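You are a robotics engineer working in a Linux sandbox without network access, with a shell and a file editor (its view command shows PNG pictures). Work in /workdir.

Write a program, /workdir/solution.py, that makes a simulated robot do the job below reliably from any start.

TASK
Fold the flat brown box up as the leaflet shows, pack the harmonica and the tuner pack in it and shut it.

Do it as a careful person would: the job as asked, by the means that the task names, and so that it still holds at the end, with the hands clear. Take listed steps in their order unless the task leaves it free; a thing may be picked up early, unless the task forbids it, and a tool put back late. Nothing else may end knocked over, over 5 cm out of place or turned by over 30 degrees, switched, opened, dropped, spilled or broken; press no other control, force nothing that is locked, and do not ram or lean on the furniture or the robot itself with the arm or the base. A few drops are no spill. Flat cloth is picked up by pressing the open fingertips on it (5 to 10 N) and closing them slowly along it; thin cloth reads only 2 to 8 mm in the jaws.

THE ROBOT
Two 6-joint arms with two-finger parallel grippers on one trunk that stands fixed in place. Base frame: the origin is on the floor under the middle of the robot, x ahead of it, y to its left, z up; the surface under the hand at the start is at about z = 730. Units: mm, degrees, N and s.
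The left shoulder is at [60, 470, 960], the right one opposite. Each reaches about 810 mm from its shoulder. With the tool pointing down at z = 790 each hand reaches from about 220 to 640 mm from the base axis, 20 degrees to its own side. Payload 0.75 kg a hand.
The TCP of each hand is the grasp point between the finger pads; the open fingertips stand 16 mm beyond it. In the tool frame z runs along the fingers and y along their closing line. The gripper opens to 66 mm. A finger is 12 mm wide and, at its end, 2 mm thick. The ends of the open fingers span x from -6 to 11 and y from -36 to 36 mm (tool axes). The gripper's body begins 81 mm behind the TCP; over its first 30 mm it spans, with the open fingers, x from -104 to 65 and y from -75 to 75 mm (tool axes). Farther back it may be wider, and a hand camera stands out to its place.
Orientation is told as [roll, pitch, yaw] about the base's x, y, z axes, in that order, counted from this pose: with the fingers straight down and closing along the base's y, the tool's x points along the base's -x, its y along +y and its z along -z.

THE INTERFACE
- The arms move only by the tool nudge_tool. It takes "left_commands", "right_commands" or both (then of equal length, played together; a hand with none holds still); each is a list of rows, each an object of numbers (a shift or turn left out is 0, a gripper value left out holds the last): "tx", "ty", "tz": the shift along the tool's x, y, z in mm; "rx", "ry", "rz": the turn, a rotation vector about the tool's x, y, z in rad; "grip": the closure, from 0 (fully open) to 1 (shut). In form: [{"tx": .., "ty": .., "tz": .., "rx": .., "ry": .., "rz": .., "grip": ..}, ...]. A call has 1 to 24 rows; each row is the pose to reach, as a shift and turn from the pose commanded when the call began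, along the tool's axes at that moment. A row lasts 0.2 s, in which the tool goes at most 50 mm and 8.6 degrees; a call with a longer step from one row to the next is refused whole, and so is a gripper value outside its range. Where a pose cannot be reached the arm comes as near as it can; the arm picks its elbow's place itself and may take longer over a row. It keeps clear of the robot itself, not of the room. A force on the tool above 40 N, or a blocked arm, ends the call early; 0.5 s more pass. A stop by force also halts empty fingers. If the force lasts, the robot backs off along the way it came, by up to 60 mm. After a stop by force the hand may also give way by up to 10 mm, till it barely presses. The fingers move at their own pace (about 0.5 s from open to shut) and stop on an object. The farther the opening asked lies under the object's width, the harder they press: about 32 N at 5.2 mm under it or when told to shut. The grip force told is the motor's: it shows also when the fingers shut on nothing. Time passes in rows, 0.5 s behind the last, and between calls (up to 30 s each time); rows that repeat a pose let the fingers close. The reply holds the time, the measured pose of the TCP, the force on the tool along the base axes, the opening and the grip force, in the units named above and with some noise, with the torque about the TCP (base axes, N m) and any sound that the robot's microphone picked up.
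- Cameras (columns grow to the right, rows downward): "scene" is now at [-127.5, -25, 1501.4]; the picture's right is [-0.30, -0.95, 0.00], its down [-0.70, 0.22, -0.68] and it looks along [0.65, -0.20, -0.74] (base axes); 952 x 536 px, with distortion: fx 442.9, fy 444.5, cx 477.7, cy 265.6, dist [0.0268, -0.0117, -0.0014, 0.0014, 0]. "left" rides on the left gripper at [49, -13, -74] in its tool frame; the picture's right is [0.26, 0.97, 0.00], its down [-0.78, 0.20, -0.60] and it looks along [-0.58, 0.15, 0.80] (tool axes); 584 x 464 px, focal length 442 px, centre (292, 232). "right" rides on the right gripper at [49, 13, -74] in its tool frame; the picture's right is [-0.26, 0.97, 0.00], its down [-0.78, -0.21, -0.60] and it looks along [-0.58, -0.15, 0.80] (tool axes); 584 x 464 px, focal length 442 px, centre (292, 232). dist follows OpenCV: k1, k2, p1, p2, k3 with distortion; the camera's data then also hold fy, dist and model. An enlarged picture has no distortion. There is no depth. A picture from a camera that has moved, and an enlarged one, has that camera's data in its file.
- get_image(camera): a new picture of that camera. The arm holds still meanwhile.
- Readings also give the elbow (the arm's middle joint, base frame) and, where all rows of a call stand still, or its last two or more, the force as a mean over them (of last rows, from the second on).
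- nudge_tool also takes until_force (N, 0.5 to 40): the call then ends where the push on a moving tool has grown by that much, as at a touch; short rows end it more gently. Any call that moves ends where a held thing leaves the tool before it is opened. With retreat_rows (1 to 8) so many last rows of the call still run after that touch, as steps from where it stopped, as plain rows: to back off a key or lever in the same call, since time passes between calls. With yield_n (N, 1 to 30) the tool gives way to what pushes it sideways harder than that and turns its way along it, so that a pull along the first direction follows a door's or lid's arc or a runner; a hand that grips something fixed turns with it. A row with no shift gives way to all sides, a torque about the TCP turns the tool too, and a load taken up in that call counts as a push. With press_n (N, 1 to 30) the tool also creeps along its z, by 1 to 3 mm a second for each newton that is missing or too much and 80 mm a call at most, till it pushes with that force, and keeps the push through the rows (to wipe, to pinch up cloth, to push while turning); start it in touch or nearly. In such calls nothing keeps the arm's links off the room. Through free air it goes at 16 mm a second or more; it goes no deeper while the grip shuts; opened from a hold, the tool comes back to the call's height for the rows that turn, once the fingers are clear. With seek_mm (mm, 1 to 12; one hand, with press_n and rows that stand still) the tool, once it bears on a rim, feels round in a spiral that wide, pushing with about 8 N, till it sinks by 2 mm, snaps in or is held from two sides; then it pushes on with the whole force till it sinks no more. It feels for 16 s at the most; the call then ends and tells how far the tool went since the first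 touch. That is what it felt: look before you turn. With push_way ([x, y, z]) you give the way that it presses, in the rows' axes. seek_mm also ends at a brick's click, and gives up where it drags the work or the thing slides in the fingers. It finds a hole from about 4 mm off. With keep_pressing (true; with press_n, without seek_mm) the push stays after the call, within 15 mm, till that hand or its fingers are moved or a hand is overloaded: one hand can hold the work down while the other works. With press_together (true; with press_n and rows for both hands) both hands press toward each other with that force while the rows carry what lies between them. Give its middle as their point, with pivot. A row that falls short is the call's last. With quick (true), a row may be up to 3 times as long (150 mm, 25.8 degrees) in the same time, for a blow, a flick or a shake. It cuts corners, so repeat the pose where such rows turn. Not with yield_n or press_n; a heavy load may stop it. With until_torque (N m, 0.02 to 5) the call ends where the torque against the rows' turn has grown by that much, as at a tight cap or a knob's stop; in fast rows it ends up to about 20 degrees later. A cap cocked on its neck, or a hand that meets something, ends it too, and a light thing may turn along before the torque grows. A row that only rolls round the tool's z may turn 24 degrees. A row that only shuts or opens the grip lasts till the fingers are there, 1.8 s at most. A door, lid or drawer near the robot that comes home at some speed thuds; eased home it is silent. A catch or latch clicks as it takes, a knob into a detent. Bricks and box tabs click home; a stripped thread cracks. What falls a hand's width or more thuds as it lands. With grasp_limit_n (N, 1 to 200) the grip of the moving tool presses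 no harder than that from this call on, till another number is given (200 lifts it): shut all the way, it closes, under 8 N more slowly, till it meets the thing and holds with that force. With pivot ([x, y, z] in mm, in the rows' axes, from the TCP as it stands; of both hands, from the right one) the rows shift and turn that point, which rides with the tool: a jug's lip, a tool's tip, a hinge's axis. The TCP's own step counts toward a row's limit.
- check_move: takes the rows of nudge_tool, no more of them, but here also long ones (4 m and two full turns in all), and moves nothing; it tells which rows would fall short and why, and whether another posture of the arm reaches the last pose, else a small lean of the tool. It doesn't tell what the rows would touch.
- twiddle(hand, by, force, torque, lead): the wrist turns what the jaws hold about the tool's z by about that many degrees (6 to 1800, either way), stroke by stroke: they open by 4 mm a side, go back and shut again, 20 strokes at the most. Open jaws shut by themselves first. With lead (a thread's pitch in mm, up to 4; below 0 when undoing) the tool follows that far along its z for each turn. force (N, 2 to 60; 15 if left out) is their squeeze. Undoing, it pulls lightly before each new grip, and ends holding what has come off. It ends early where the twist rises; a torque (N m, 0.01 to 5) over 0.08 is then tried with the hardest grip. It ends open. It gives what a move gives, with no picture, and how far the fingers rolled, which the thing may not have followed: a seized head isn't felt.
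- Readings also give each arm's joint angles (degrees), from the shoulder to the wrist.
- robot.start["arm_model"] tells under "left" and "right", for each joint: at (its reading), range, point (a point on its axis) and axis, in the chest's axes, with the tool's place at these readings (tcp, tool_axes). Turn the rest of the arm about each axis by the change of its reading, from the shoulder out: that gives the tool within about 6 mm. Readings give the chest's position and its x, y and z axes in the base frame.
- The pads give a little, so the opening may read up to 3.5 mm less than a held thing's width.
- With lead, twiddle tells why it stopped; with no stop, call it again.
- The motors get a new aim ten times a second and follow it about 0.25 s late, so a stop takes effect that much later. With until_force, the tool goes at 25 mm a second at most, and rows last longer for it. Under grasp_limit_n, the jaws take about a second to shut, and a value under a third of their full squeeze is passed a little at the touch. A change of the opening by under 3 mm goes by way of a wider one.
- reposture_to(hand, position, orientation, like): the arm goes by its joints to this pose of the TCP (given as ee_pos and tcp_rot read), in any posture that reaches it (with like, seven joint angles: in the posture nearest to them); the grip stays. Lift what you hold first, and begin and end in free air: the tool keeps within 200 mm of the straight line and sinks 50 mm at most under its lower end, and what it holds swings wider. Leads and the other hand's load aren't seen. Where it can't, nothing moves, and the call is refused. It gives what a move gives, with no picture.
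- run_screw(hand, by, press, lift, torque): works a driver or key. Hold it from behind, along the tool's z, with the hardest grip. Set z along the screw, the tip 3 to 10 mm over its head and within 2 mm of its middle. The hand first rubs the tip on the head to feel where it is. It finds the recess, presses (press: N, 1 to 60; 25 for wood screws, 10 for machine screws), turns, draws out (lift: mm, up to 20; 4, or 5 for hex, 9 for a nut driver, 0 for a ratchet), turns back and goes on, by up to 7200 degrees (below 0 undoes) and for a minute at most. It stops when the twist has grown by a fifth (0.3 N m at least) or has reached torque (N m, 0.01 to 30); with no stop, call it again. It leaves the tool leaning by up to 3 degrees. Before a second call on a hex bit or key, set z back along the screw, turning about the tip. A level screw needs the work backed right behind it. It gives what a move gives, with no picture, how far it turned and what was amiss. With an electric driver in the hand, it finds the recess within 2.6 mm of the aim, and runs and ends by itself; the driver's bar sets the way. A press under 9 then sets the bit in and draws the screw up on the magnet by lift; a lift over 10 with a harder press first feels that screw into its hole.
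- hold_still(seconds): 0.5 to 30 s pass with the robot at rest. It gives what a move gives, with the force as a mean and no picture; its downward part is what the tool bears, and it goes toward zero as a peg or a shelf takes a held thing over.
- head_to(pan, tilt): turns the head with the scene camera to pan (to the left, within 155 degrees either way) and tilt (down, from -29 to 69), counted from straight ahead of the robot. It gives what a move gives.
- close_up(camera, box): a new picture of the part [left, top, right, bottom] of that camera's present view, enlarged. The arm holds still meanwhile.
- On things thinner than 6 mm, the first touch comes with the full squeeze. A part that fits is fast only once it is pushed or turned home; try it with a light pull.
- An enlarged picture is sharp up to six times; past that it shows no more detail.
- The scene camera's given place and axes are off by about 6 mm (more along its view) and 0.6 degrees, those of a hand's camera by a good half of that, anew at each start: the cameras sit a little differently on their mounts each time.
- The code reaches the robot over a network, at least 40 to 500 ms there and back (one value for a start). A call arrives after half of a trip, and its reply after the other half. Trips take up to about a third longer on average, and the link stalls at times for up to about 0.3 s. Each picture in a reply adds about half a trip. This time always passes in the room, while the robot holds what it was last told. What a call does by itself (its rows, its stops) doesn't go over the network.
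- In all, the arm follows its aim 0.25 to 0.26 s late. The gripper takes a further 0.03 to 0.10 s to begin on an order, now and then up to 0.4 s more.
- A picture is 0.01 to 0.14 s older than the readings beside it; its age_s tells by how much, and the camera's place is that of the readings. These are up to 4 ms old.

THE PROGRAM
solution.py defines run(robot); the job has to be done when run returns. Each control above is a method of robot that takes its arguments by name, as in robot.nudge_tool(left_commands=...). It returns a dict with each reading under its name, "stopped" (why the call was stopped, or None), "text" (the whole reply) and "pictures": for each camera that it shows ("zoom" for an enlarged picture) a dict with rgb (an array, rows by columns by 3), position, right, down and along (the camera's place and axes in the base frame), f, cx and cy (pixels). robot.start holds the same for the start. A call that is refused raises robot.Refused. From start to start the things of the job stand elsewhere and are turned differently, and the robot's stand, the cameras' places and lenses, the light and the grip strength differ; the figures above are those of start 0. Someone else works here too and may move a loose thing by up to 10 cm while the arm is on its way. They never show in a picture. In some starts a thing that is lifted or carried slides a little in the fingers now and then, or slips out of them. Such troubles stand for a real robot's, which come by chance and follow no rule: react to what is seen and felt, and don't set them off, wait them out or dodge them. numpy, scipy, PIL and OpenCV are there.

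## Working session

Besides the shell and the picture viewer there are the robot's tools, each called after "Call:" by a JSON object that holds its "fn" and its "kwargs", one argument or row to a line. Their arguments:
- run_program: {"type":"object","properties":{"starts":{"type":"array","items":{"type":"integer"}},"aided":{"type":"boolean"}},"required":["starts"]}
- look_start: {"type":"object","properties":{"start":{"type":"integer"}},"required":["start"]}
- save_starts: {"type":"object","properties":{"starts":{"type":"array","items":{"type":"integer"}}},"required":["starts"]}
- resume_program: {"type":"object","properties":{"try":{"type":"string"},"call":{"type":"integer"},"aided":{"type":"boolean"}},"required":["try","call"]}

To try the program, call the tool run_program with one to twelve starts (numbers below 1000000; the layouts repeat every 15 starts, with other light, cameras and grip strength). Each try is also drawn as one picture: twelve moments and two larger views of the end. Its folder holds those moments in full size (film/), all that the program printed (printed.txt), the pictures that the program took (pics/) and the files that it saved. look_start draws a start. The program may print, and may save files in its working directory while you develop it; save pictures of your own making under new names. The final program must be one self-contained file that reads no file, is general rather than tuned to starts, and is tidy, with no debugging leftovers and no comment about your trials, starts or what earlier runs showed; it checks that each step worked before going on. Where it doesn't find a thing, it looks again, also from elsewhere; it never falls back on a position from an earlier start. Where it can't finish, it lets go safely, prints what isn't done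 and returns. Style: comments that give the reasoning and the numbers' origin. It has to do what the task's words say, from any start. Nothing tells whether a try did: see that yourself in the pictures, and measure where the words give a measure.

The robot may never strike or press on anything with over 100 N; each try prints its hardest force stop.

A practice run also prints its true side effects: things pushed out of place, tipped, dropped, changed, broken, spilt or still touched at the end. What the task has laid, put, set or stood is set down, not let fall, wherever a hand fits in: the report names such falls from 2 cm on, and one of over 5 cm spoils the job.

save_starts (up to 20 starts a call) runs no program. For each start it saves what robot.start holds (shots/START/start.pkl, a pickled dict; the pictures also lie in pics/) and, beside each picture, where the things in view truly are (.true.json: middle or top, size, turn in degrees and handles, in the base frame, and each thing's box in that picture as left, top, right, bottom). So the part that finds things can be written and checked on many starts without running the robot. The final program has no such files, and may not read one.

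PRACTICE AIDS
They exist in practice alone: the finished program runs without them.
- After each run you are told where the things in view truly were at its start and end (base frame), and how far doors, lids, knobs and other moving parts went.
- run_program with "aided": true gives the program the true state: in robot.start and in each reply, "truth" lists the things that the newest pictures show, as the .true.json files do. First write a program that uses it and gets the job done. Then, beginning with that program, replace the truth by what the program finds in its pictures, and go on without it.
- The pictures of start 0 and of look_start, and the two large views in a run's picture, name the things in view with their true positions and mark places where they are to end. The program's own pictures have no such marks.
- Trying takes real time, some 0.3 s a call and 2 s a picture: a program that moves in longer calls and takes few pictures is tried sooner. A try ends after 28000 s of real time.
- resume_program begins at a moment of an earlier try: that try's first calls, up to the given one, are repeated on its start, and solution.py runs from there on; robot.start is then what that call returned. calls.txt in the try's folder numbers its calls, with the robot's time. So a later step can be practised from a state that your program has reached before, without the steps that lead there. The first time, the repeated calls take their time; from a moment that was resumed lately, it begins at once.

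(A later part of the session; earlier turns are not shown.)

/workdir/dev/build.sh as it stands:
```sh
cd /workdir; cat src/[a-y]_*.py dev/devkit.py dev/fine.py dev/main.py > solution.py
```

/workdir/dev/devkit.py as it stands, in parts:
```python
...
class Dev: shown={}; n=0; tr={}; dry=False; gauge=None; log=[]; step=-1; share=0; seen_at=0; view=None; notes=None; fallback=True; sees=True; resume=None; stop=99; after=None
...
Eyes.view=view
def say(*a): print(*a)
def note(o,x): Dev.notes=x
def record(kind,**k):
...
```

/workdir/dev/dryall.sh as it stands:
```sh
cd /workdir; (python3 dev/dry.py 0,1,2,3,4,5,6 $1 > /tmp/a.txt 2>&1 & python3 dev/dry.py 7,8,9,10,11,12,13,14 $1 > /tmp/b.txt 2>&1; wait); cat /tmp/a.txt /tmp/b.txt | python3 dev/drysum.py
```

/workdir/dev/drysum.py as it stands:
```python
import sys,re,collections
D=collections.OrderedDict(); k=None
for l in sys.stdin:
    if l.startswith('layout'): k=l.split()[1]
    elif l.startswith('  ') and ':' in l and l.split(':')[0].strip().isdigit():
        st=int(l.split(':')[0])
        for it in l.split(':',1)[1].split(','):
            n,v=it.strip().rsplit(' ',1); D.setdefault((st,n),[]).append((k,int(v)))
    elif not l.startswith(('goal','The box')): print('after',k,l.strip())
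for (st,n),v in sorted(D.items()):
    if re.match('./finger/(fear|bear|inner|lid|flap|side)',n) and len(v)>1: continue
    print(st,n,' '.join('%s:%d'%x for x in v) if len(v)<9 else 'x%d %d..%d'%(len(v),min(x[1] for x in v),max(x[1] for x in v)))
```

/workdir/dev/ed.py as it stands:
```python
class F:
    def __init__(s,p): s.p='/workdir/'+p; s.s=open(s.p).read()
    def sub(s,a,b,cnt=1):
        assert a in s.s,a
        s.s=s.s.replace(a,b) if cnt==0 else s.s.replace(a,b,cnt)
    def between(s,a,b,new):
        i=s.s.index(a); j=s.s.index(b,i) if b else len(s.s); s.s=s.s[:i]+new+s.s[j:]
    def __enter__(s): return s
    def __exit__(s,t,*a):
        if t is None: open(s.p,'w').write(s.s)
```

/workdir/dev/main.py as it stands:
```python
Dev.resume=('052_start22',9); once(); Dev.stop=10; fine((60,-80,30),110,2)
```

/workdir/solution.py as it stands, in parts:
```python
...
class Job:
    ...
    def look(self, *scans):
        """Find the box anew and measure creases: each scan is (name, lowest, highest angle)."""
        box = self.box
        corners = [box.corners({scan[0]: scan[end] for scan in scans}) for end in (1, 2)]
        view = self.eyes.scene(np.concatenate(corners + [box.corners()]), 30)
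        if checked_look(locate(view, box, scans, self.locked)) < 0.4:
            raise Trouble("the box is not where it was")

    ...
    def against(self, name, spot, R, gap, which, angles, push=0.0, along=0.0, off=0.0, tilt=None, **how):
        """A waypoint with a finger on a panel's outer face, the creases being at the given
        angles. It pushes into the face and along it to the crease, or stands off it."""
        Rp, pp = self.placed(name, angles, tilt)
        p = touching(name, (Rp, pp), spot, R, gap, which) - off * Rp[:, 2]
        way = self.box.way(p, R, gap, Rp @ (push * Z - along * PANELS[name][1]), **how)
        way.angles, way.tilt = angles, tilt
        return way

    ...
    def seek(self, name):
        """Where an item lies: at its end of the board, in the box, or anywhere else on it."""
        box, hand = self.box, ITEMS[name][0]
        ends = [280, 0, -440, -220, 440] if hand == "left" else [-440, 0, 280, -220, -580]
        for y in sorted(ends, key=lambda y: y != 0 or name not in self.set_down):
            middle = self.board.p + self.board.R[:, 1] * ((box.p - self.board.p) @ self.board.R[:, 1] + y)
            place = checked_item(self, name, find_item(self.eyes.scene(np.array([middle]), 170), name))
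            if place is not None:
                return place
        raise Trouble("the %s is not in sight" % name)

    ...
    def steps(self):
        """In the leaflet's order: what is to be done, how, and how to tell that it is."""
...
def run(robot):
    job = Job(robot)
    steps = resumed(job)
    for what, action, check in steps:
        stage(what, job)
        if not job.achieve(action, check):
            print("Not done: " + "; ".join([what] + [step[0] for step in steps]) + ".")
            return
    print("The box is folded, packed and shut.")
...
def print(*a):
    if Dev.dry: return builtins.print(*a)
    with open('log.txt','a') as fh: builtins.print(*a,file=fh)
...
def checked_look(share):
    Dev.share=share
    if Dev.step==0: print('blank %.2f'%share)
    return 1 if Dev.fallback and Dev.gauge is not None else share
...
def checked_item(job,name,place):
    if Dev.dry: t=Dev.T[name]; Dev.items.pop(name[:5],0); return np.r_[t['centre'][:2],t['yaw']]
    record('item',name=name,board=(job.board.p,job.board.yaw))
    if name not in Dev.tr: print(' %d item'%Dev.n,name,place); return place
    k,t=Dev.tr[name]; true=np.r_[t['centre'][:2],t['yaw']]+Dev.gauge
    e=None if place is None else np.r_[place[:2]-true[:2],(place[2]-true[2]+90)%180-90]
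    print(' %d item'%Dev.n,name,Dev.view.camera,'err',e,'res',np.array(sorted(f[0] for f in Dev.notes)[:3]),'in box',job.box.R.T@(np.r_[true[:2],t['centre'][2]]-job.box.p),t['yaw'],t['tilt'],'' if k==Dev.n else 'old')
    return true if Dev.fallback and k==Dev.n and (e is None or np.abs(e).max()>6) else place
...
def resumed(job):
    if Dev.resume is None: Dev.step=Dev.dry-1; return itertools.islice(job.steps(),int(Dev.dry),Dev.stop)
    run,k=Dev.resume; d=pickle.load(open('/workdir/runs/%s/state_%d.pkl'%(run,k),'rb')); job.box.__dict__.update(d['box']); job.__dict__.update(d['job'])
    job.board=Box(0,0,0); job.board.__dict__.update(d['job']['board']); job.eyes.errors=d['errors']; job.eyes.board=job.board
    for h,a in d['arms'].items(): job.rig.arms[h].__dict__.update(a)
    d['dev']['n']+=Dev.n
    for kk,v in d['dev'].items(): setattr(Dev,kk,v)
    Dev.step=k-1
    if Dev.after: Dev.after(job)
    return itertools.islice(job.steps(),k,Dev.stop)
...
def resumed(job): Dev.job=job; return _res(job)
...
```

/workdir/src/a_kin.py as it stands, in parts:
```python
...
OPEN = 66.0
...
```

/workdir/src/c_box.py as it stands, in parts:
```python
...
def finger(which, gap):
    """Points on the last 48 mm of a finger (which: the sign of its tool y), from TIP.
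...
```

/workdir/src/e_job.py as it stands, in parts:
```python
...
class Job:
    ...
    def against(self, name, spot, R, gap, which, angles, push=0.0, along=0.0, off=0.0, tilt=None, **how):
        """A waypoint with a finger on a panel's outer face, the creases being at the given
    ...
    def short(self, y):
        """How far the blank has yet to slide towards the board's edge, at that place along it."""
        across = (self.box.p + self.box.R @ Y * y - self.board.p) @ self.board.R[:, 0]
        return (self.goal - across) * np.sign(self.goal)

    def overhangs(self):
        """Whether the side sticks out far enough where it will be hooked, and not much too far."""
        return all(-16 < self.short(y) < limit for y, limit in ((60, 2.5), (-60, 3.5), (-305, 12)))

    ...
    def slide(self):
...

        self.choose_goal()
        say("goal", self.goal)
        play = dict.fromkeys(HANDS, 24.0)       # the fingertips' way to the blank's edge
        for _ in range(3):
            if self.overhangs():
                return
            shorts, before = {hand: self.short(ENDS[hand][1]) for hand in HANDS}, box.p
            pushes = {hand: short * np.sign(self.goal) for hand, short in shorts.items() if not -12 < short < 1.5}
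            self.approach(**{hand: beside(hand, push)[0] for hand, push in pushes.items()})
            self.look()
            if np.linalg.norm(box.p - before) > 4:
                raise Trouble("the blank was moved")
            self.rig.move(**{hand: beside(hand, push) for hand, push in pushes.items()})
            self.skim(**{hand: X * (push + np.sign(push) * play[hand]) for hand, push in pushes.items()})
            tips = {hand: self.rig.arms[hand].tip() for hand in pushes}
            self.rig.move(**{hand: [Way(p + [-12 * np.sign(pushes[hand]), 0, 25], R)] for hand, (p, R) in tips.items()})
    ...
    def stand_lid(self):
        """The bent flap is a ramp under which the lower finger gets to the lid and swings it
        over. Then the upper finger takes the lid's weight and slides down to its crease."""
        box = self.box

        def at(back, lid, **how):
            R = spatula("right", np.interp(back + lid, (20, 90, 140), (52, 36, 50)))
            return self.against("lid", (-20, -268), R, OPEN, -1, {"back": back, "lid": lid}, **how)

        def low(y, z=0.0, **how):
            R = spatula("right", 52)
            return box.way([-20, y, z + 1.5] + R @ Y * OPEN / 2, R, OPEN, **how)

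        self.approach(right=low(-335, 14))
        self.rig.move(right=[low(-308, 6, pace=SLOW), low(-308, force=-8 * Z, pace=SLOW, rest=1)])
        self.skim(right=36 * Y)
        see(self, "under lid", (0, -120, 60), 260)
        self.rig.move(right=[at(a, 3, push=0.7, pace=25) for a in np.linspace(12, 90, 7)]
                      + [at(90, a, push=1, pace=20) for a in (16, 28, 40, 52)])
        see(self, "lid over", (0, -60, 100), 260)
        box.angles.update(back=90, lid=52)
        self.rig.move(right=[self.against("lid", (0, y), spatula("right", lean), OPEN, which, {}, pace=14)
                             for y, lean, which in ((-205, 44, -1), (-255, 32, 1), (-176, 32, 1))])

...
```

```bash
cd /workdir; cat > dev/release.py <<'EOF'
import re,glob,ast
s=''.join(open(f).read() for f in sorted(glob.glob('/workdir/src/[0a-y]_*.py')))
def unwrap(s,head):
    while head in s:
        i=s.index(head); j=i+len(head); d=1; k=j
        while d:
            d+={'(':1,')':-1}.get(s[k],0); k+=1
        s=s[:i]+s[j:k-1]+s[k:]
    return s
s=unwrap(s,'checked_look('); s=unwrap(s,'checked_item(self, name, ')
s=s.replace('resumed(job)','job.steps()')
s=re.sub(r'^ *(see|say|note|calibrated|stage)\(.*\n','',s,flags=re.M)
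s=re.sub(r'^( *)way = (.*)\n *way\.angles.*\n *return way\n',r'\1return \2\n',s,flags=re.M)
assert 'way.angles' not in s and 'Dev' not in s
ast.parse(s); open('/workdir/solution.py','w').write(s); open('/workdir/release.py','w').write(s)
print(len(s.split('\n')),'lines; longest',max(map(len,s.split('\n'))))
EOF
python3 dev/release.py; python3 -m pyflakes solution.py 2>&1 | head; sed -n 80,140p dev/dry.py; time sh dev/dryall.sh
```

```text
1624 lines; longest 137
python3.13: No module named pyflakes
            A=getattr(w,'angles',None); G=getattr(w,'tilt',None) or I
            for i,(q,g,F) in enumerate(r):
                f=(i+1)/len(r); ang={}
                if A is not None:
                    P=prev if prev is not None else {}
                    ang={k:P.get(k,job.box.angles[k])*(1-f)+v*f for k,v in A.items()}
                rows.append((a.tip(q)+(g,),ang,G,i==len(r)-1 or G is I))
            a.q,a.gap,a.force=r[-1]; prev=A
        Dev.prev[h]=prev; seqs[h]=rows
    seqs={h:r for h,r in seqs.items() if r}
    if not seqs: return
    n=max(map(len,seqs.values())); Dev.t+=n*.2+.7*(1+n//24)
    for i in range(n):
        poses={h:a.tip()+(a.gap,) for h,a in self.arms.items()}; ang={}; G=I; ok=True
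        for h,r in seqs.items():
            poses[h],a,g,o=r[min(i,len(r)-1)]; ang.update(a); ok&=o
            if g is not I: G=g
        if not Dev.on: Dev.q={}
        if ok and Dev.on: check(job,poses,ang,G,seqs)
Rig.move=move
def init(s,rig): s.rig=rig
Eyes.__init__=init; Eyes.scene=Eyes.hand=lambda *a:None
search=fit=find_item=lambda *a:None
_init=Job.__init__
def jinit(s,robot):
    _init(s,robot); Dev.job=s; t=Dev.T['flat brown box']; s.box=Box(t['centre'][0],t['centre'][1],t['yaw']%360-180); s.board=Box(*s.box.p[:2],s.box.yaw)
Job.__init__=jinit
def achieve(s,action,check):
    action(); return True
Job.achieve=achieve
Rig.sounds=property(lambda s:'click click',lambda s,v:None)

Rig.joints=lambda s,h:s.arms[h].q
Rig.gap=lambda s,h:s.arms[h].gap or ({'17':27,'18':48}.get(Dev.tag,0))
if __name__=='__main__':
  only=sys.argv[2].split(',') if len(sys.argv)>2 else None
  def stg(t): Dev.tag=t; Dev.on=only is None or t in only
  Dev.stage=staticmethod(stg)
  for k in eval('[%s]'%sys.argv[1]):
    T={}
    for f in glob.glob(f'/workdir/shots/{k}/pics/*.true.json'):
        d=json.load(open(f)); d=d if isinstance(d,list) else d.get('things',d)
        for t in d: T[t['name']]=t
    Dev.T=T; rb=Fake(k); rb.start['truth']=list(T.values())
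    b=T['black work board']; Dev.board=(np.r_[b['centre'][:2],738.],turn(Z,b['yaw']+90)); Dev.leaf=b['centre'][0]+235
    Dev.items={n[:5]:(np.array(T[n]['centre']),turn(Z,T[n]['yaw']),T[n]['size']) for n in('harmonica','tuner pack')}
    Dev.t=0; Dev.log=[]; Dev.prev={}; Dev.q={}; stg("start"); REP.clear()
    try: run(rb)
    except Trouble as e: print('TROUBLE',Dev.tag,e)
    print('layout',k,'time %.0f'%Dev.t)
    tags={}
    for kk,v in REP.items(): tags.setdefault(kk[0],[]).append('%s %.0f'%('/'.join(x[0].upper() if x in HANDS else x for x in kk[1:]),v))
    for t,v in tags.items(): print('  ',t+':',', '.join(v))
    if os.environ.get('Q'):
        for t in dict.fromkeys(l[0] for l in Dev.log):
            for h in HANDS:
                q=np.array([l[2] for l in Dev.log if l[0]==t and l[1]==h])
                if len(q) and np.ptp(q,axis=0).max()>1: print('     ',t,h,q.min(0).round(),q.max(0).round())
after None skim [-65.    0.    1.3] [-65.    0.    1.3]
after None skim [-57.    0.    0.3] [-57.    0.    0.3]
after None skim [-49.    0.    0.1] [-49.    0.    0.1]
after None skim [-41.   0.   0.] [-41.   0.   0.]
after None skim [-33.   0.   0.] [-33.   0.   0.]
after None skim [-25.  -0.   0.] [-25.   0.   0.]
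after None skim [-17.   0.   0.] [-17.   0.   0.]
after None skim [-9. -0.  0.] [-9.  0.  0.]
after None skim [-1. -0.  0.] [-1.  0.  0.]
after None skim [-0. -0.  0.] [-0.  0.  0.]
after None short [-0. -0. -0. -0.]
after None skim [ 0.  36.   1.3]
after None skim [ 0.  28.   0.3]
after None skim [ 0.  20.   0.1]
after None skim [ 0. 12.  0.]
after None skim [0. 4. 0.]
after None skim [0. 0. 0.]
after 0 skim [-72.    1.3   1.3] [-72.    1.3   1.3]
after 0 skim [-64.    1.1   0.3] [-64.    1.1   0.3]
after 0 skim [-56.    1.    0.1] [-56.    1.    0.1]
after 0 skim [-48.    0.8   0. ] [-48.    0.8   0. ]
after 0 skim [-40.    0.7   0. ] [-40.    0.7   0. ]
after 0 skim [-32.    0.6   0. ] [-32.    0.6   0. ]
after 0 skim [-24.    0.4   0. ] [-24.    0.4   0. ]
after 0 skim [-16.    0.3   0. ] [-16.    0.3   0. ]
after 0 skim [-8.   0.1  0. ] [-8.   0.1  0. ]
after 0 skim [-0.  0.  0.] [-0.  0.  0.]
after 0 short [-0. -0.  0. -0.]
after 0 skim [ 0.  36.   1.3]
after 0 skim [ 0.  28.   0.3]
after 0 skim [ 0.  20.   0.1]
after 0 skim [ 0. 12.  0.]
after 0 skim [0. 4. 0.]
after 0 skim [0. 0. 0.]
after 1 skim [62.   0.   1.3] [62.   0.   1.3]
after 1 skim [54.  -0.   0.3] [54.   0.   0.3]
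after 1 skim [46.  -0.   0.1] [46.  -0.   0.1]
after 1 skim [38. -0.  0.] [38. -0.  0.]
after 1 skim [30. -0.  0.] [30. -0.  0.]
after 1 skim [22. -0.  0.] [22. -0.  0.]
after 1 skim [14. -0.  0.] [14. -0.  0.]
after 1 skim [ 6. -0.  0.] [ 6. -0.  0.]
after 1 skim [ 0. -0.  0.] [ 0. -0.  0.]
after 1 short [0. 0. 0. 0.]
after 1 skim [ 0.  36.   1.3]
after 1 skim [-0.  28.   0.3]
after 1 skim [-0.  20.   0.1]
after 1 skim [-0. 12.  0.]
after 1 skim [-0.  4.  0.]
after 1 skim [-0.  0.  0.]
after 2 skim [-65.   -1.1   1.3] [-65.   -1.1   1.3]
after 2 skim [-57.   -1.    0.3] [-57.   -1.    0.3]
after 2 skim [-49.   -0.9   0.1] [-49.   -0.9   0.1]
after 2 skim [-41.   -0.7   0. ] [-41.   -0.7   0. ]
after 2 skim [-33.   -0.6   0. ] [-33.   -0.6   0. ]
after 2 skim [-25.   -0.4   0. ] [-25.   -0.4   0. ]
after 2 skim [-17.   -0.3   0. ] [-17.   -0.3   0. ]
after 2 skim [-9.  -0.2  0. ] [-9.  -0.2  0. ]
after 2 skim [-1. -0.  0.] [-1. -0.  0.]
after 2 skim [-0. -0.  0.] [-0. -0.  0.]
after 2 short [0. 0. 0. 0.]
after 2 skim [ 0.  36.   1.3]
after 2 skim [ 0.  28.   0.3]
after 2 skim [ 0.  20.   0.1]
after 2 skim [ 0. 12.  0.]
after 2 skim [0. 4. 0.]
after 2 skim [0. 0. 0.]
after 3 skim [-65.    1.1   1.3] [-65.    1.1   1.3]
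after 3 skim [-57.    1.    0.3] [-57.    1.    0.3]
after 3 skim [-49.    0.9   0.1] [-49.    0.9   0.1]
after 3 skim [-41.    0.7   0. ] [-41.    0.7   0. ]
after 3 skim [-33.    0.6   0. ] [-33.    0.6   0. ]
after 3 skim [-25.    0.4   0. ] [-25.    0.4   0. ]
after 3 skim [-17.    0.3   0. ] [-17.    0.3   0. ]
after 3 skim [-9.   0.2  0. ] [-9.   0.2  0. ]
after 3 skim [-1.  0.  0.] [-1.  0.  0.]
after 3 skim [-0.  0.  0.] [-0.  0.  0.]
after 3 short [0. 0. 0. 0.]
after 3 skim [ 0.  36.   1.3]
after 3 skim [-0.  28.   0.3]
after 3 skim [-0.  20.   0.1]
after 3 skim [-0. 12.  0.]
after 3 skim [-0.  4.  0.]
after 3 skim [-0.  0.  0.]
after 4 skim [62.   1.1  1.3] [62.   1.1  1.3]
after 4 skim [54.   0.9  0.3] [54.   0.9  0.3]
after 4 skim [46.   0.8  0.1] [46.   0.8  0.1]
after 4 skim [38.   0.7  0. ] [38.   0.7  0. ]
after 4 skim [30.   0.5  0. ] [30.   0.5  0. ]
after 4 skim [22.   0.4  0. ] [22.   0.4  0. ]
after 4 skim [14.   0.2  0. ] [14.   0.2  0. ]
after 4 skim [6.  0.1 0. ] [6.  0.1 0. ]
after 4 skim [0. 0. 0.] [0. 0. 0.]
after 4 short [ 0. -0.  0.  0.]
after 4 skim [ 0.  36.   1.3]
after 4 skim [-0.  28.   0.3]
after 4 skim [ 0.  20.   0.1]
after 4 skim [ 0. 12.  0.]
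after 4 skim [-0.  4.  0.]
after 4 skim [-0.  0.  0.]
after 5 skim [-80.    0.    1.3] [-80.    0.    1.3]
after 5 skim [-72.   -0.    0.3] [-72.    0.    0.3]
after 5 skim [-64.    0.    0.1] [-64.    0.    0.1]
after 5 skim [-56.   0.   0.] [-56.   0.   0.]
after 5 skim [-48.   0.   0.] [-48.   0.   0.]
after 5 skim [-40.   0.   0.] [-40.   0.   0.]
after 5 skim [-32.   0.   0.] [-32.   0.   0.]
after 5 skim [-24.  -0.   0.] [-24.   0.   0.]
after 5 skim [-16.   0.   0.] [-16.   0.   0.]
after 5 skim [-8. -0.  0.] [-8.  0.  0.]
after 5 skim [-0. -0.  0.] [-0.  0.  0.]
after 5 short [-0. -0. -0. -0.]
after 5 skim [ 0.  36.   1.3]
after 5 skim [-0.  28.   0.3]
after 5 skim [-0.  20.   0.1]
after 5 skim [-0. 12.  0.]
after 5 skim [-0.  4.  0.]
after 5 skim [-0.  0.  0.]
after 6 skim [62.   0.   1.3] [62.   0.   1.3]
after 6 skim [54.  -0.   0.3] [54.  -0.   0.3]
after 6 skim [46.  -0.   0.1] [46.  -0.   0.1]
after 6 skim [38. -0.  0.] [38.  0.  0.]
after 6 skim [30. -0.  0.] [30.  0.  0.]
after 6 skim [22. -0.  0.] [22.  0.  0.]
after 6 skim [14. -0.  0.] [14.  0.  0.]
after 6 skim [ 6. -0.  0.] [ 6. -0.  0.]
after 6 skim [ 0. -0.  0.] [ 0. -0.  0.]
after 6 short [0. 0. 0. 0.]
after 6 skim [ 0.  36.   1.3]
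after 6 skim [ 0.  28.   0.3]
after 6 skim [ 0.  20.   0.1]
after 6 skim [ 0. 12.  0.]
after 6 skim [0. 4. 0.]
after 6 skim [0. 0. 0.]
after 7 skim [62.   1.1  1.3] [62.   1.1  1.3]
after 7 skim [54.   0.9  0.3] [54.   0.9  0.3]
after 7 skim [46.   0.8  0.1] [46.   0.8  0.1]
after 7 skim [38.   0.7  0. ] [38.   0.7  0. ]
after 7 skim [30.   0.5  0. ] [30.   0.5  0. ]
after 7 skim [22.   0.4  0. ] [22.   0.4  0. ]
after 7 skim [14.   0.2  0. ] [14.   0.2  0. ]
after 7 skim [6.  0.1 0. ] [6.  0.1 0. ]
after 7 skim [0. 0. 0.] [0. 0. 0.]
after 7 short [ 0. -0.  0.  0.]
after 7 skim [ 0.  36.   1.3]
after 7 skim [ 0.  28.   0.3]
after 7 skim [ 0.  20.   0.1]
after 7 skim [ 0. 12.  0.]
after 7 skim [0. 4. 0.]
after 7 skim [0. 0. 0.]
after 8 skim [-65.    0.    1.3] [-65.    0.    1.3]
after 8 skim [-57.    0.    0.3] [-57.   -0.    0.3]
after 8 skim [-49.    0.    0.1] [-49.   -0.    0.1]
after 8 skim [-41.  -0.   0.] [-41.  -0.   0.]
after 8 skim [-33.  -0.   0.] [-33.  -0.   0.]
after 8 skim [-25.  -0.   0.] [-25.  -0.   0.]
after 8 skim [-17.  -0.   0.] [-17.  -0.   0.]
after 8 skim [-9. -0.  0.] [-9. -0.  0.]
after 8 skim [-1. -0.  0.] [-1. -0.  0.]
after 8 skim [-0. -0.  0.] [-0. -0.  0.]
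after 8 short [-0. -0. -0. -0.]
after 8 skim [ 0.  36.   1.3]
after 8 skim [-0.  28.   0.3]
after 8 skim [-0.  20.   0.1]
after 8 skim [-0. 12.  0.]
after 8 skim [0. 4. 0.]
after 8 skim [0. 0. 0.]
after 9 skim [62.   0.   1.3] [62.   0.   1.3]
after 9 skim [54.   0.   0.3] [54.  -0.   0.3]
after 9 skim [46.   0.   0.1] [46.  -0.   0.1]
after 9 skim [38.  0.  0.] [38. -0.  0.]
after 9 skim [30.  0.  0.] [30. -0.  0.]
after 9 skim [22.  0.  0.] [22.  0.  0.]
after 9 skim [14.  0.  0.] [14.  0.  0.]
after 9 skim [6. 0. 0.] [6. 0. 0.]
after 9 skim [0. 0. 0.] [0. 0. 0.]
after 9 short [0. 0. 0. 0.]
after 9 skim [ 0.  36.   1.3]
after 9 skim [-0.  28.   0.3]
after 9 skim [ 0.  20.   0.1]
after 9 skim [ 0. 12.  0.]
after 9 skim [0. 4. 0.]
after 9 skim [0. 0. 0.]
after 10 skim [62.  -2.2  1.3] [62.  -2.2  1.3]
after 10 skim [54.  -1.9  0.3] [54.  -1.9  0.3]
after 10 skim [46.  -1.6  0.1] [46.  -1.6  0.1]
after 10 skim [38.  -1.3  0. ] [38.  -1.3  0. ]
after 10 skim [30. -1.  0.] [30. -1.  0.]
after 10 skim [22.  -0.8  0. ] [22.  -0.8  0. ]
after 10 skim [14.  -0.5  0. ] [14.  -0.5  0. ]
after 10 skim [ 6.  -0.2  0. ] [ 6.  -0.2  0. ]
after 10 skim [ 0. -0.  0.] [ 0. -0.  0.]
after 10 short [ 0. -0. -0. -0.]
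after 10 skim [ 0.  36.   1.3]
after 10 skim [ 0.  28.   0.3]
after 10 skim [ 0.  20.   0.1]
after 10 skim [ 0. 12.  0.]
after 10 skim [0. 4. 0.]
after 10 skim [0. 0. 0.]
after 11 skim [62.   0.   1.3] [62.   0.   1.3]
after 11 skim [54.   0.   0.3] [54.   0.   0.3]
after 11 skim [46.  -0.   0.1] [46.   0.   0.1]
after 11 skim [38. -0.  0.] [38.  0.  0.]
after 11 skim [30.  0.  0.] [30.  0.  0.]
after 11 skim [22.  0.  0.] [22.  0.  0.]
after 11 skim [14.  0.  0.] [14.  0.  0.]
after 11 skim [6. 0. 0.] [ 6. -0.  0.]
after 11 skim [0. 0. 0.] [ 0. -0.  0.]
after 11 short [0. 0. 0. 0.]
after 11 skim [ 0.  36.   1.3]
after 11 skim [ 0.  28.   0.3]
after 11 skim [ 0.  20.   0.1]
after 11 skim [ 0. 12.  0.]
after 11 skim [0. 4. 0.]
after 11 skim [0. 0. 0.]
after 12 skim [-99.    0.    1.3] [-99.    0.    1.3]
after 12 skim [-91.    0.    0.3] [-91.   -0.    0.3]
after 12 skim [-83.    0.    0.1] [-83.    0.    0.1]
after 12 skim [-75.  -0.   0.] [-75.   0.   0.]
after 12 skim [-67.  -0.   0.] [-67.   0.   0.]
after 12 skim [-59.  -0.   0.] [-59.   0.   0.]
after 12 skim [-51.  -0.   0.] [-51.   0.   0.]
after 12 skim [-43.  -0.   0.] [-43.   0.   0.]
after 12 skim [-35.  -0.   0.] [-35.   0.   0.]
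after 12 skim [-27.  -0.   0.] [-27.   0.   0.]
after 12 skim [-19.  -0.   0.] [-19.   0.   0.]
after 12 skim [-11.  -0.   0.] [-11.   0.   0.]
after 12 skim [-3. -0.  0.] [-3.  0.  0.]
after 12 skim [-0. -0.  0.] [-0.  0.  0.]
after 12 short [-0. -0. -0. -0.]
after 12 skim [ 0.  36.   1.3]
after 12 skim [ 0.  28.   0.3]
after 12 skim [ 0.  20.   0.1]
after 12 skim [ 0. 12.  0.]
after 12 skim [0. 4. 0.]
after 12 skim [0. 0. 0.]
after 13 skim [-64.9  -3.4   1.3] [-64.9  -3.4   1.3]
after 13 skim [-56.9  -3.    0.3] [-56.9  -3.    0.3]
after 13 skim [-48.9  -2.6   0.1] [-48.9  -2.6   0.1]
after 13 skim [-40.9  -2.1   0. ] [-40.9  -2.1   0. ]
after 13 skim [-33.   -1.7   0. ] [-33.   -1.7   0. ]
after 13 skim [-25.   -1.3   0. ] [-25.   -1.3   0. ]
after 13 skim [-17.   -0.9   0. ] [-17.   -0.9   0. ]
after 13 skim [-9.  -0.5  0. ] [-9.  -0.5  0. ]
after 13 skim [-1.  -0.1  0. ] [-1.  -0.1  0. ]
after 13 skim [-0. -0.  0.] [-0. -0.  0.]
after 13 short [0. 0. 0. 0.]
after 13 skim [ 0.  36.   1.3]
after 13 skim [ 0.  28.   0.3]
after 13 skim [ 0.  20.   0.1]
after 13 skim [ 0. 12.  0.]
after 13 skim [0. 4. 0.]
after 13 skim [0. 0. 0.]
2 L/rail/leaflet 2:5 5:3 7:6 8:4 10:3
2 R/rail/plate 4:5
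2 card/tuner 7:8
3 card/tuner 7:8
4 L/q1 12:3
4 L/rail/leaflet 2:4 5:2 7:5 8:3 10:2 11:6 12:6
4 L/rail/plate 4:6
4 card/tuner 7:8
4 hands/d405/d405 3:9 4:2 9:3 13:9 14:3
5 card/tuner 7:8
6 card/tuner 7:8
7 L/finger/harmo 6:4
7 card/tuner 7:8
8 L/jump 5:-25
8 card/tuner 7:8
8 hands/rail/d405 10:5
9 card/tuner 7:8
9 hands/rail/d405 10:7
10 card/tuner 7:8
11 R/finger/tuner 2:2 4:-5 6:3 9:-3
15 R/cam/flap x15 -1..-1
17 L/finger/plate 11:0
18 R/cam/flap 7:-6
18 R/finger/plate 8:0
19 R/finger/back x15 -2..-2
real	4m32.477s
user	8m32.656s
sys	0m1.188s
```

```bash
cd /workdir; cat > /tmp/e.py <<'EOF'
exec(open('/workdir/dev/ed.py').read())
with F('src/e_job.py') as f:
    f.sub("return all(-16 < self.short(y) < limit for y, limit in ((60, 2.5), (-60, 3.5), (-305, 12)))",
          "return -6 < self.short(60) < 2.5 and -7 < self.short(-60) < 3.5 and abs(self.short(-305)) < 13")
    f.sub("if not -12 < short < 1.5}","if not -4 < short < 1.5}")
with F('dev/devkit.py') as f:
    f.sub("def say(*a): print(*a)","def say(*a):\n    if not Dev.dry: print(*a)")
EOF
python3 /tmp/e.py; echo "Dev.resume=('052_start23',19); once(); fine((0,-150,80),250,2)" > dev/main.py; sh dev/build.sh
```

```text
(no output)
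```

Call:
{"fn": "resume_program", "kwargs": {
  "try": "052_start23",
  "call": 189,
  "aided": true
}}

```text
start 23: the program ran to its end; ended at 506 s after 81 calls; force stops 0; side effects: none; picture: runs/064_start23/film.png
truly, at the start (base frame, mm): flat brown box middle [339.0, -3.0, 739.0], turned -179.0 degrees; harmonica middle [248.0, 332.0, 748.0], turned 93.0 degrees; flat brown box inside top [339.0, -4.0, 741.0], turned -179.0 degrees; tuner pack middle [272.0, -417.0, 749.0], turned -155.0 degrees; flat brown box left lid wing middle [445.0, -216.0, 739.0], turned to 0.0 degrees (shut 90.0, open 0.0); flat brown box lid middle [342.0, -214.0, 739.0], turned to 0.0 degrees (shut 90.0, open 0.0); flat brown box lid flap middle [344.0, -312.0, 739.0], turned to 0.0 degrees (shut 90.0, open 0.0); flat brown box left back ear middle [454.0, -108.0, 739.0], turned to 0.0 degrees (shut 90.0, open 0.0); flat brown box back wall middle [341.0, -111.0, 739.0], turned to -0.0 degrees (shut 90.0, open 0.0); flat brown box right lid wing middle [240.0, -219.0, 739.0], turned to 0.0 degrees (shut 90.0, open 0.0); black work board middle [340.0, -80.0, 734.0], turned -89.0 degrees; flat brown box right front ear middle [224.0, 103.0, 739.0], turned to -0.0 degrees (shut 90.0, open 0.0); flat brown box front wall middle [337.0, 106.0, 739.0], turned to -0.0 degrees (shut 90.0, open 0.0); flat brown box right back ear middle [228.0, -112.0, 739.0], turned to 0.0 degrees (shut 90.0, open 0.0); flat brown box right side middle [226.0, -5.0, 739.0], turned to -0.0 degrees (shut 90.0, open 0.0); flat brown box wall top middle [337.0, 135.0, 739.0], turned to -0.0 degrees (shut 90.0, open 0.0)
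truly, at the end (base frame, mm): flat brown box middle [385.0, 10.0, 739.0], turned -179.0 degrees; harmonica middle [420.0, 18.0, 751.0], turned 91.0 degrees; flat brown box inside top [385.0, 9.0, 741.0], turned -179.0 degrees; tuner pack middle [361.0, 5.0, 752.0], turned -89.0 degrees; flat brown box lid flap middle [386.0, -56.0, 949.0], turned to 3.4 degrees (shut 90.0, open 0.0); flat brown box lid middle [386.0, -83.0, 855.0], turned to 53.6 degrees (shut 90.0, open 0.0); flat brown box left lid wing middle [465.0, -62.0, 853.0], turned to 97.2 degrees (shut 90.0, open 0.0); flat brown box wall top middle [384.0, 89.0, 793.0], turned to 81.8 degrees (shut 90.0, open 0.0); flat brown box right lid wing middle [306.0, -64.0, 853.0], turned to 94.7 degrees (shut 90.0, open 0.0); flat brown box front wall middle [384.0, 92.0, 766.0], turned to 89.5 degrees (shut 90.0, open 0.0); flat brown box inner wall middle [384.0, 85.0, 767.0], turned to 97.3 degrees (shut 90.0, open 0.0); flat brown box left front ear middle [441.0, 89.0, 766.0], turned to 89.6 degrees (shut 90.0, open 0.0); flat brown box back wall middle [386.0, -88.0, 761.0], turned to 52.0 degrees (shut 90.0, open 0.0); flat brown box left back ear middle [443.0, -68.0, 766.0], turned to 88.1 degrees (shut 90.0, open 0.0); flat brown box right front ear middle [327.0, 88.0, 766.0], turned to 89.6 degrees (shut 90.0, open 0.0); flat brown box right back ear middle [329.0, -70.0, 766.0], turned to 87.7 degrees (shut 90.0, open 0.0)
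truly, parts that move: flat brown box left lid wing turns from 90 (shut) to 0 (open) degrees: 0 at the start, 0 to 169.3 on the way, 97.2 at the end; flat brown box lid turns from 90 (shut) to 0 (open) degrees: 0 at the start, -3 to 88.5 on the way, 53.6 at the end; flat brown box lid flap turns from 90 (shut) to 0 (open) degrees: 0 at the start, -3.1 to 101.1 on the way, 3.4 at the end; flat brown box left back ear turns from 90 (shut) to 0 (open) degrees: 0 at the start, -22.5 to 160.6 on the way, 88.1 at the end; flat brown box back wall turns from 90 (shut) to 0 (open) degrees: -0 at the start, -2.2 to 90.5 on the way, 52 at the end; flat brown box right lid wing turns from 90 (shut) to 0 (open) degrees: 0 at the start, 0 to 165.5 on the way, 94.7 at the end; flat brown box right front ear turns from 90 (shut) to 0 (open) degrees: -0 at the start, -46.7 to 160.1 on the way, 89.6 at the end; flat brown box front wall turns from 90 (shut) to 0 (open) degrees: -0 at the start, -0.1 to 90.7 on the way, 89.5 at the end
```

```bash
cd /workdir; cut -c1-200 runs/064*/log.txt | sed 's/L\[[^R]*R\[/R[/' | head -48; cat dev/last.py
```

```text
== 19 shut the lid: call 191 t 434
   skim [-0.7 36.   1.3]
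   skim [-0.2 28.9  0.6]
   skim [-3.1 22.5 -2. ]
   skim [-2.5 16.3  0.8]
   skim [-3.8 13.4  1. ]
   skim [-0.8  7.   0.8]
   skim [-1.7  1.1 -1.2]
   skim [-2.1 -0.6  1.1]
  203 under lid: R[-18 -252  27] e[2 -2 -1] F[-1 0 2] g66 | [-0.6  0.8  0.1] 0 
  205 r{back: 12, lid: 3}: R[-18 -245  66] e[2 -1 0] F[4 1 -3] g66 | [-0.6  0.8  0.1] 0 lid 5, back 10
  207 r{back: 25, lid: 3}: R[-19 -231 110] e[1 -3 1] F[1 1 -3] g66 | [-0.6  0.8  0.1] 0 lid 8, back 22
  209 r{back: 38, lid: 3}: R[-19 -206 144] e[1 -4 -1] F[0 0 -3] g66 | [-0.6  0.8  0. ] 0 lid 10, back 32
  211 r{back: 51, lid: 3}: R[-20 -174 172] e[0 -3 0] F[0 0 -4] g66 | [-0.6  0.8  0.2] 0 lid 13
  213 r{back: 64, lid: 3}: R[-19 -136 187] e[1 -3 -6] F[-3 -2 0] g66 | [-0.6  0.8  0.1] 0 lid 16
  215 r{back: 77, lid: 3}: R[-18 -97 197] e[2 -5 -7] F[-3 -2 0] g66 | [-0.6  0.8  0.2] 0 
  217 r{back: 90, lid: 3}: R[-18 -55 200] e[2 -5 -8] F[-3 -4 -1] g66 | [-0.6  0.8  0.7] 0 lid 20
  219 r{back: 90, lid: 16}: R[-18 -27 197] e[3 -5 -8] F[-2 -3 2] g66 | [-0.6  0.8  0.3] 0 flap 48, back 86
  221 r{back: 90, lid: 28}: R[-17  0 194] e[3 -3 -2] F[-1 -2 5] g66 | [-0.6  0.8  0.7] 0 lid 26, flap 24, back 90
  223 r{back: 90, lid: 40}: R[-17 23 179] e[3 -3 -3] F[-2 -2 4] g66 | [-0.6  0.8  0.7] 0 lid 44, flap -3, back 87
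  225 r{back: 90, lid: 52}: R[-18 39 156] e[3 -4 -8] F[-2 -3 2] g66 | [-0.6  0.8  0.7] 0 lid 54, flap 3, back 90
  226 lid over: R[-18 39 156] e[3 -4 -8] F[-2 -3 2] g66 | [-0.6  0.8  0.7] 0 
  228 r{}: R[1 -4 118] e[1 -1 -4] F[0 0 3] g66 | [-0.6  0.8  0.2] 0 bear+ 90
  230 r{}: R[2 -20 107] e[2 -4 -6] F[-3 -4 2] g66 | [-0.6  0.8  0.7] 0 bear- 90
  232 r{}: R[3 -79 65] e[3 -1 1] F[2 2 0] g66 | [-0.6  0.8  0.7] 0 lid 52
  234 r{back: 90, lid: 56}: R[4 -70 62] e[4 -8 -8] F[-2 -5 3] g46 | [-0.6  0.8 -0.3] 0 lid 58
  236 r{back: 90, lid: 61}: R[4 -65 60] e[4 -3 -4] F[2 -1 4] g54 | [-0.6 -0.2  0.2] 0 lid 62, flap 5
 238 look 0.71 moved [ 1.  -0.3] err [ 0.4 -0.5 -0.4] lid=66 flap=39 |  | WRONG lid 66/62 flap 39/5
  241 l{back: 90, lid: 63, flap: 5}: R[2 -65 59] e[3 -3 -5] F[1 0 4] g54 | [ 0.4 -0.5 -0.4] 0 
  243 l{back: 89, lid: 64, flap: 26}: R[0 -63 58] e[1 -2 -6] F[0 0 2] g54 | [ 0.4 -0.5 -0.1] 0 lid 65, flap 14
  245 l{back: 88, lid: 65, flap: 47}: R[0 -64 57] e[1 -2 -6] F[1 0 1] g54 | [ 0.4  0.5 -0.1] 0 lid 70
  247 l{back: 87, lid: 65, flap: 68}: R[0 -64 57] e[1 -2 -6] F[0 0 1] g54 | [ 0.4  0.5 -0.1] 0 lid 73
  249 l{back: 87, lid: 65, flap: 89}: R[0 -64 57] e[1 -3 -7] F[1 0 1] g54 | [ 0.4  0.5 -0.1] 0 lid 75
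  251 l{back: 87, lid: 65, flap: 110}: R[1 -66 56] e[2 -4 -7] F[0 -2 1] g54 | [-1.6  2.5 -0.1] 0 lid 79, back 86
  252 flap in: R[1 -66 56] e[2 -4 -7] F[0 -2 1] g54 | [-1.6  2.5 -0.1] 0 
  254 l{back: 87, lid: 67, flap: 110} r{back: 90, lid: 67}: R[1 -66 49] e[1 -5 -8] F[0 -1 2] g57 | [-1.6  4.5  0.1] 0 lid 81
  256 l{back: 87, lid: 69, flap: 110} r{back: 90, lid: 69}: R[1 -65 47] e[1 -5 -9] F[-3 -4 2] g57 | [-1.6  4.5  0.1] 0 
  258 l{back: 87, lid: 72, flap: 110} r{back: 90, lid: 71}: R[1 -64 46] e[1 -4 -8] F[-3 -3 3] g58 | [-1.6  4.5  0.1] 0 back 90
  260 l{back: 87, lid: 74, flap: 110} r{back: 90, lid: 73}: R[-1 -63 44] e[-1 -3 -9] F[-3 -4 3] g58 | [-1.6  4.5  0.1] 0 
  262 l{back: 87, lid: 76, flap: 110} r{back: 90, lid: 75}: R[-1 -63 43] e[-1 -4 -8] F[-2 -2 1] g58 | [-1.6  4.5  0.1] 0 lid 84
  264 l{back: 87, lid: 78, flap: 110} r{back: 90, lid: 77}: R[-1 -63 42] e[-1 -4 -8] F[-3 -2 4] g58 | [-1.6  4.5  0.1] 0 lid 87
  266 l{back: 87, lid: 80, flap: 110} r{back: 90, lid: 79}: R[-1 -63 41] e[-1 -5 -8] F[-3 -3 4] g58 | [-1.6  4.5  0.1] 0 flap 10
  267 lid 77: R[-1 -63 41] e[-1 -5 -8] F[-3 -3 4] g58 | [-1.6  4.5  0.1] 0 
the flap is caught on the front wall
  268 trouble: R[-1 -63 41] e[-1 -5 -8] F[-3 -3 4] g58 | [-1.6  4.5  0.1] 0 
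Not done: shut the lid.
exec(open('/workdir/dev/env.py').read())
# last.py cols width run index... : pictures by their place in the run
fs=sorted(glob.glob('/workdir/runs/%s/pics/*.png'%sys.argv[3]),key=lambda f:int(os.path.basename(f).split('_')[0]))
ix=[int(a) for a in sys.argv[4:]]
mont([np.array(Image.open(fs[i]).convert('RGB')) for i in ix],int(sys.argv[1]),int(sys.argv[2]),ix,.565)
```

```bash
cd /workdir; python3 dev/last.py 3 1500 064_start23 4 7 8 9 10 11
```

```text
(no output)
```

View /workdir/pics/m.png

```text
read_image /workdir/pics/m.png failed: ret.returncode=1, ret.stderr=b'convert: the picture is 4500x1694 pixels; each side may be at most 4096\n'
```

```bash
cd /workdir; python3 dev/last.py 3 500 064_start23 4 7 8 9 10 11
```

```text
(no output)
```

View /workdir/pics/m.png

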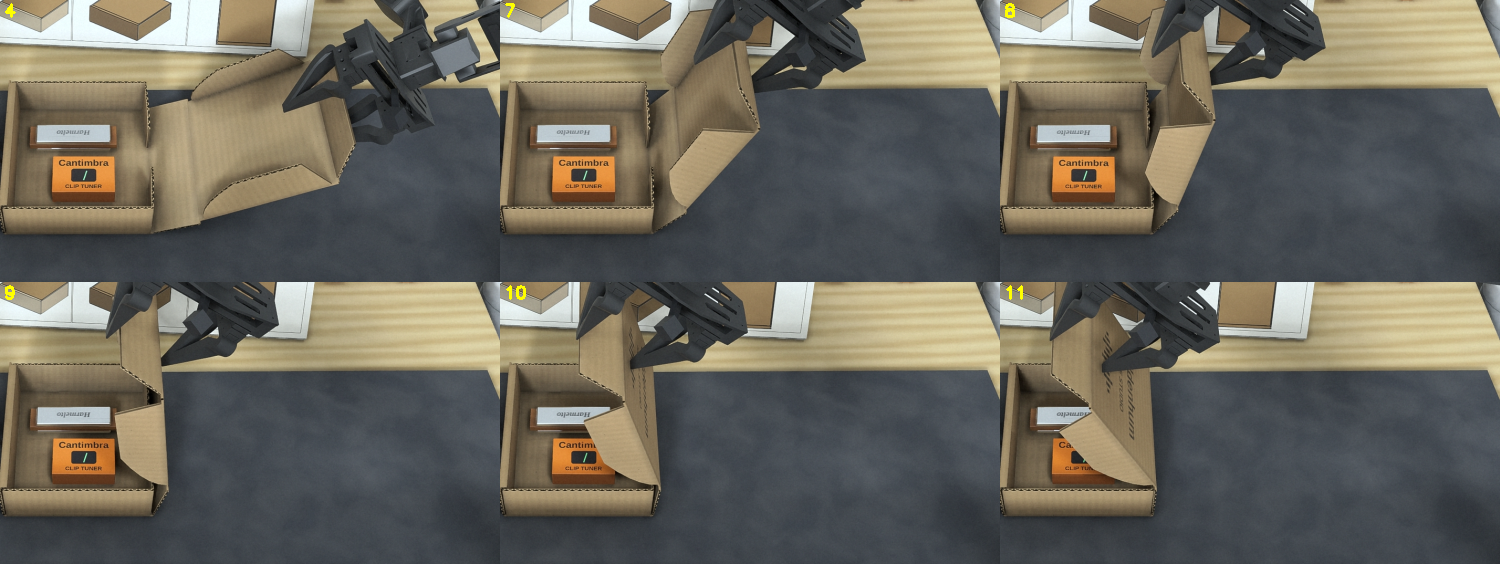

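```bash
cd /workdir; cat > /tmp/e.py <<'EOF'
exec(open('/workdir/dev/ed.py').read())
with F('src/e_job.py') as f:
    f.sub('''        over. Then the upper finger takes the lid's weight and slides down to its crease."""''','''        over, close to the flap, which has to pass within the upper finger. Then that finger
        takes the lid's weight and slides down to its crease."""''')
    f.sub('''            return self.against("lid", (-20, -268), R, OPEN, -1, {"back": back, "lid": lid}, **how)''',
    '''            y = np.interp(back + lid, (30, 75), (-268, -284))
            return self.against("lid", (-20, y), R, OPEN, -1, {"back": back, "lid": lid}, **how)''')
EOF
python3 /tmp/e.py; echo "Dev.sees=False; Dev.fallback=False" > dev/main.py; sh dev/build.sh
```

```text
(no output)
```

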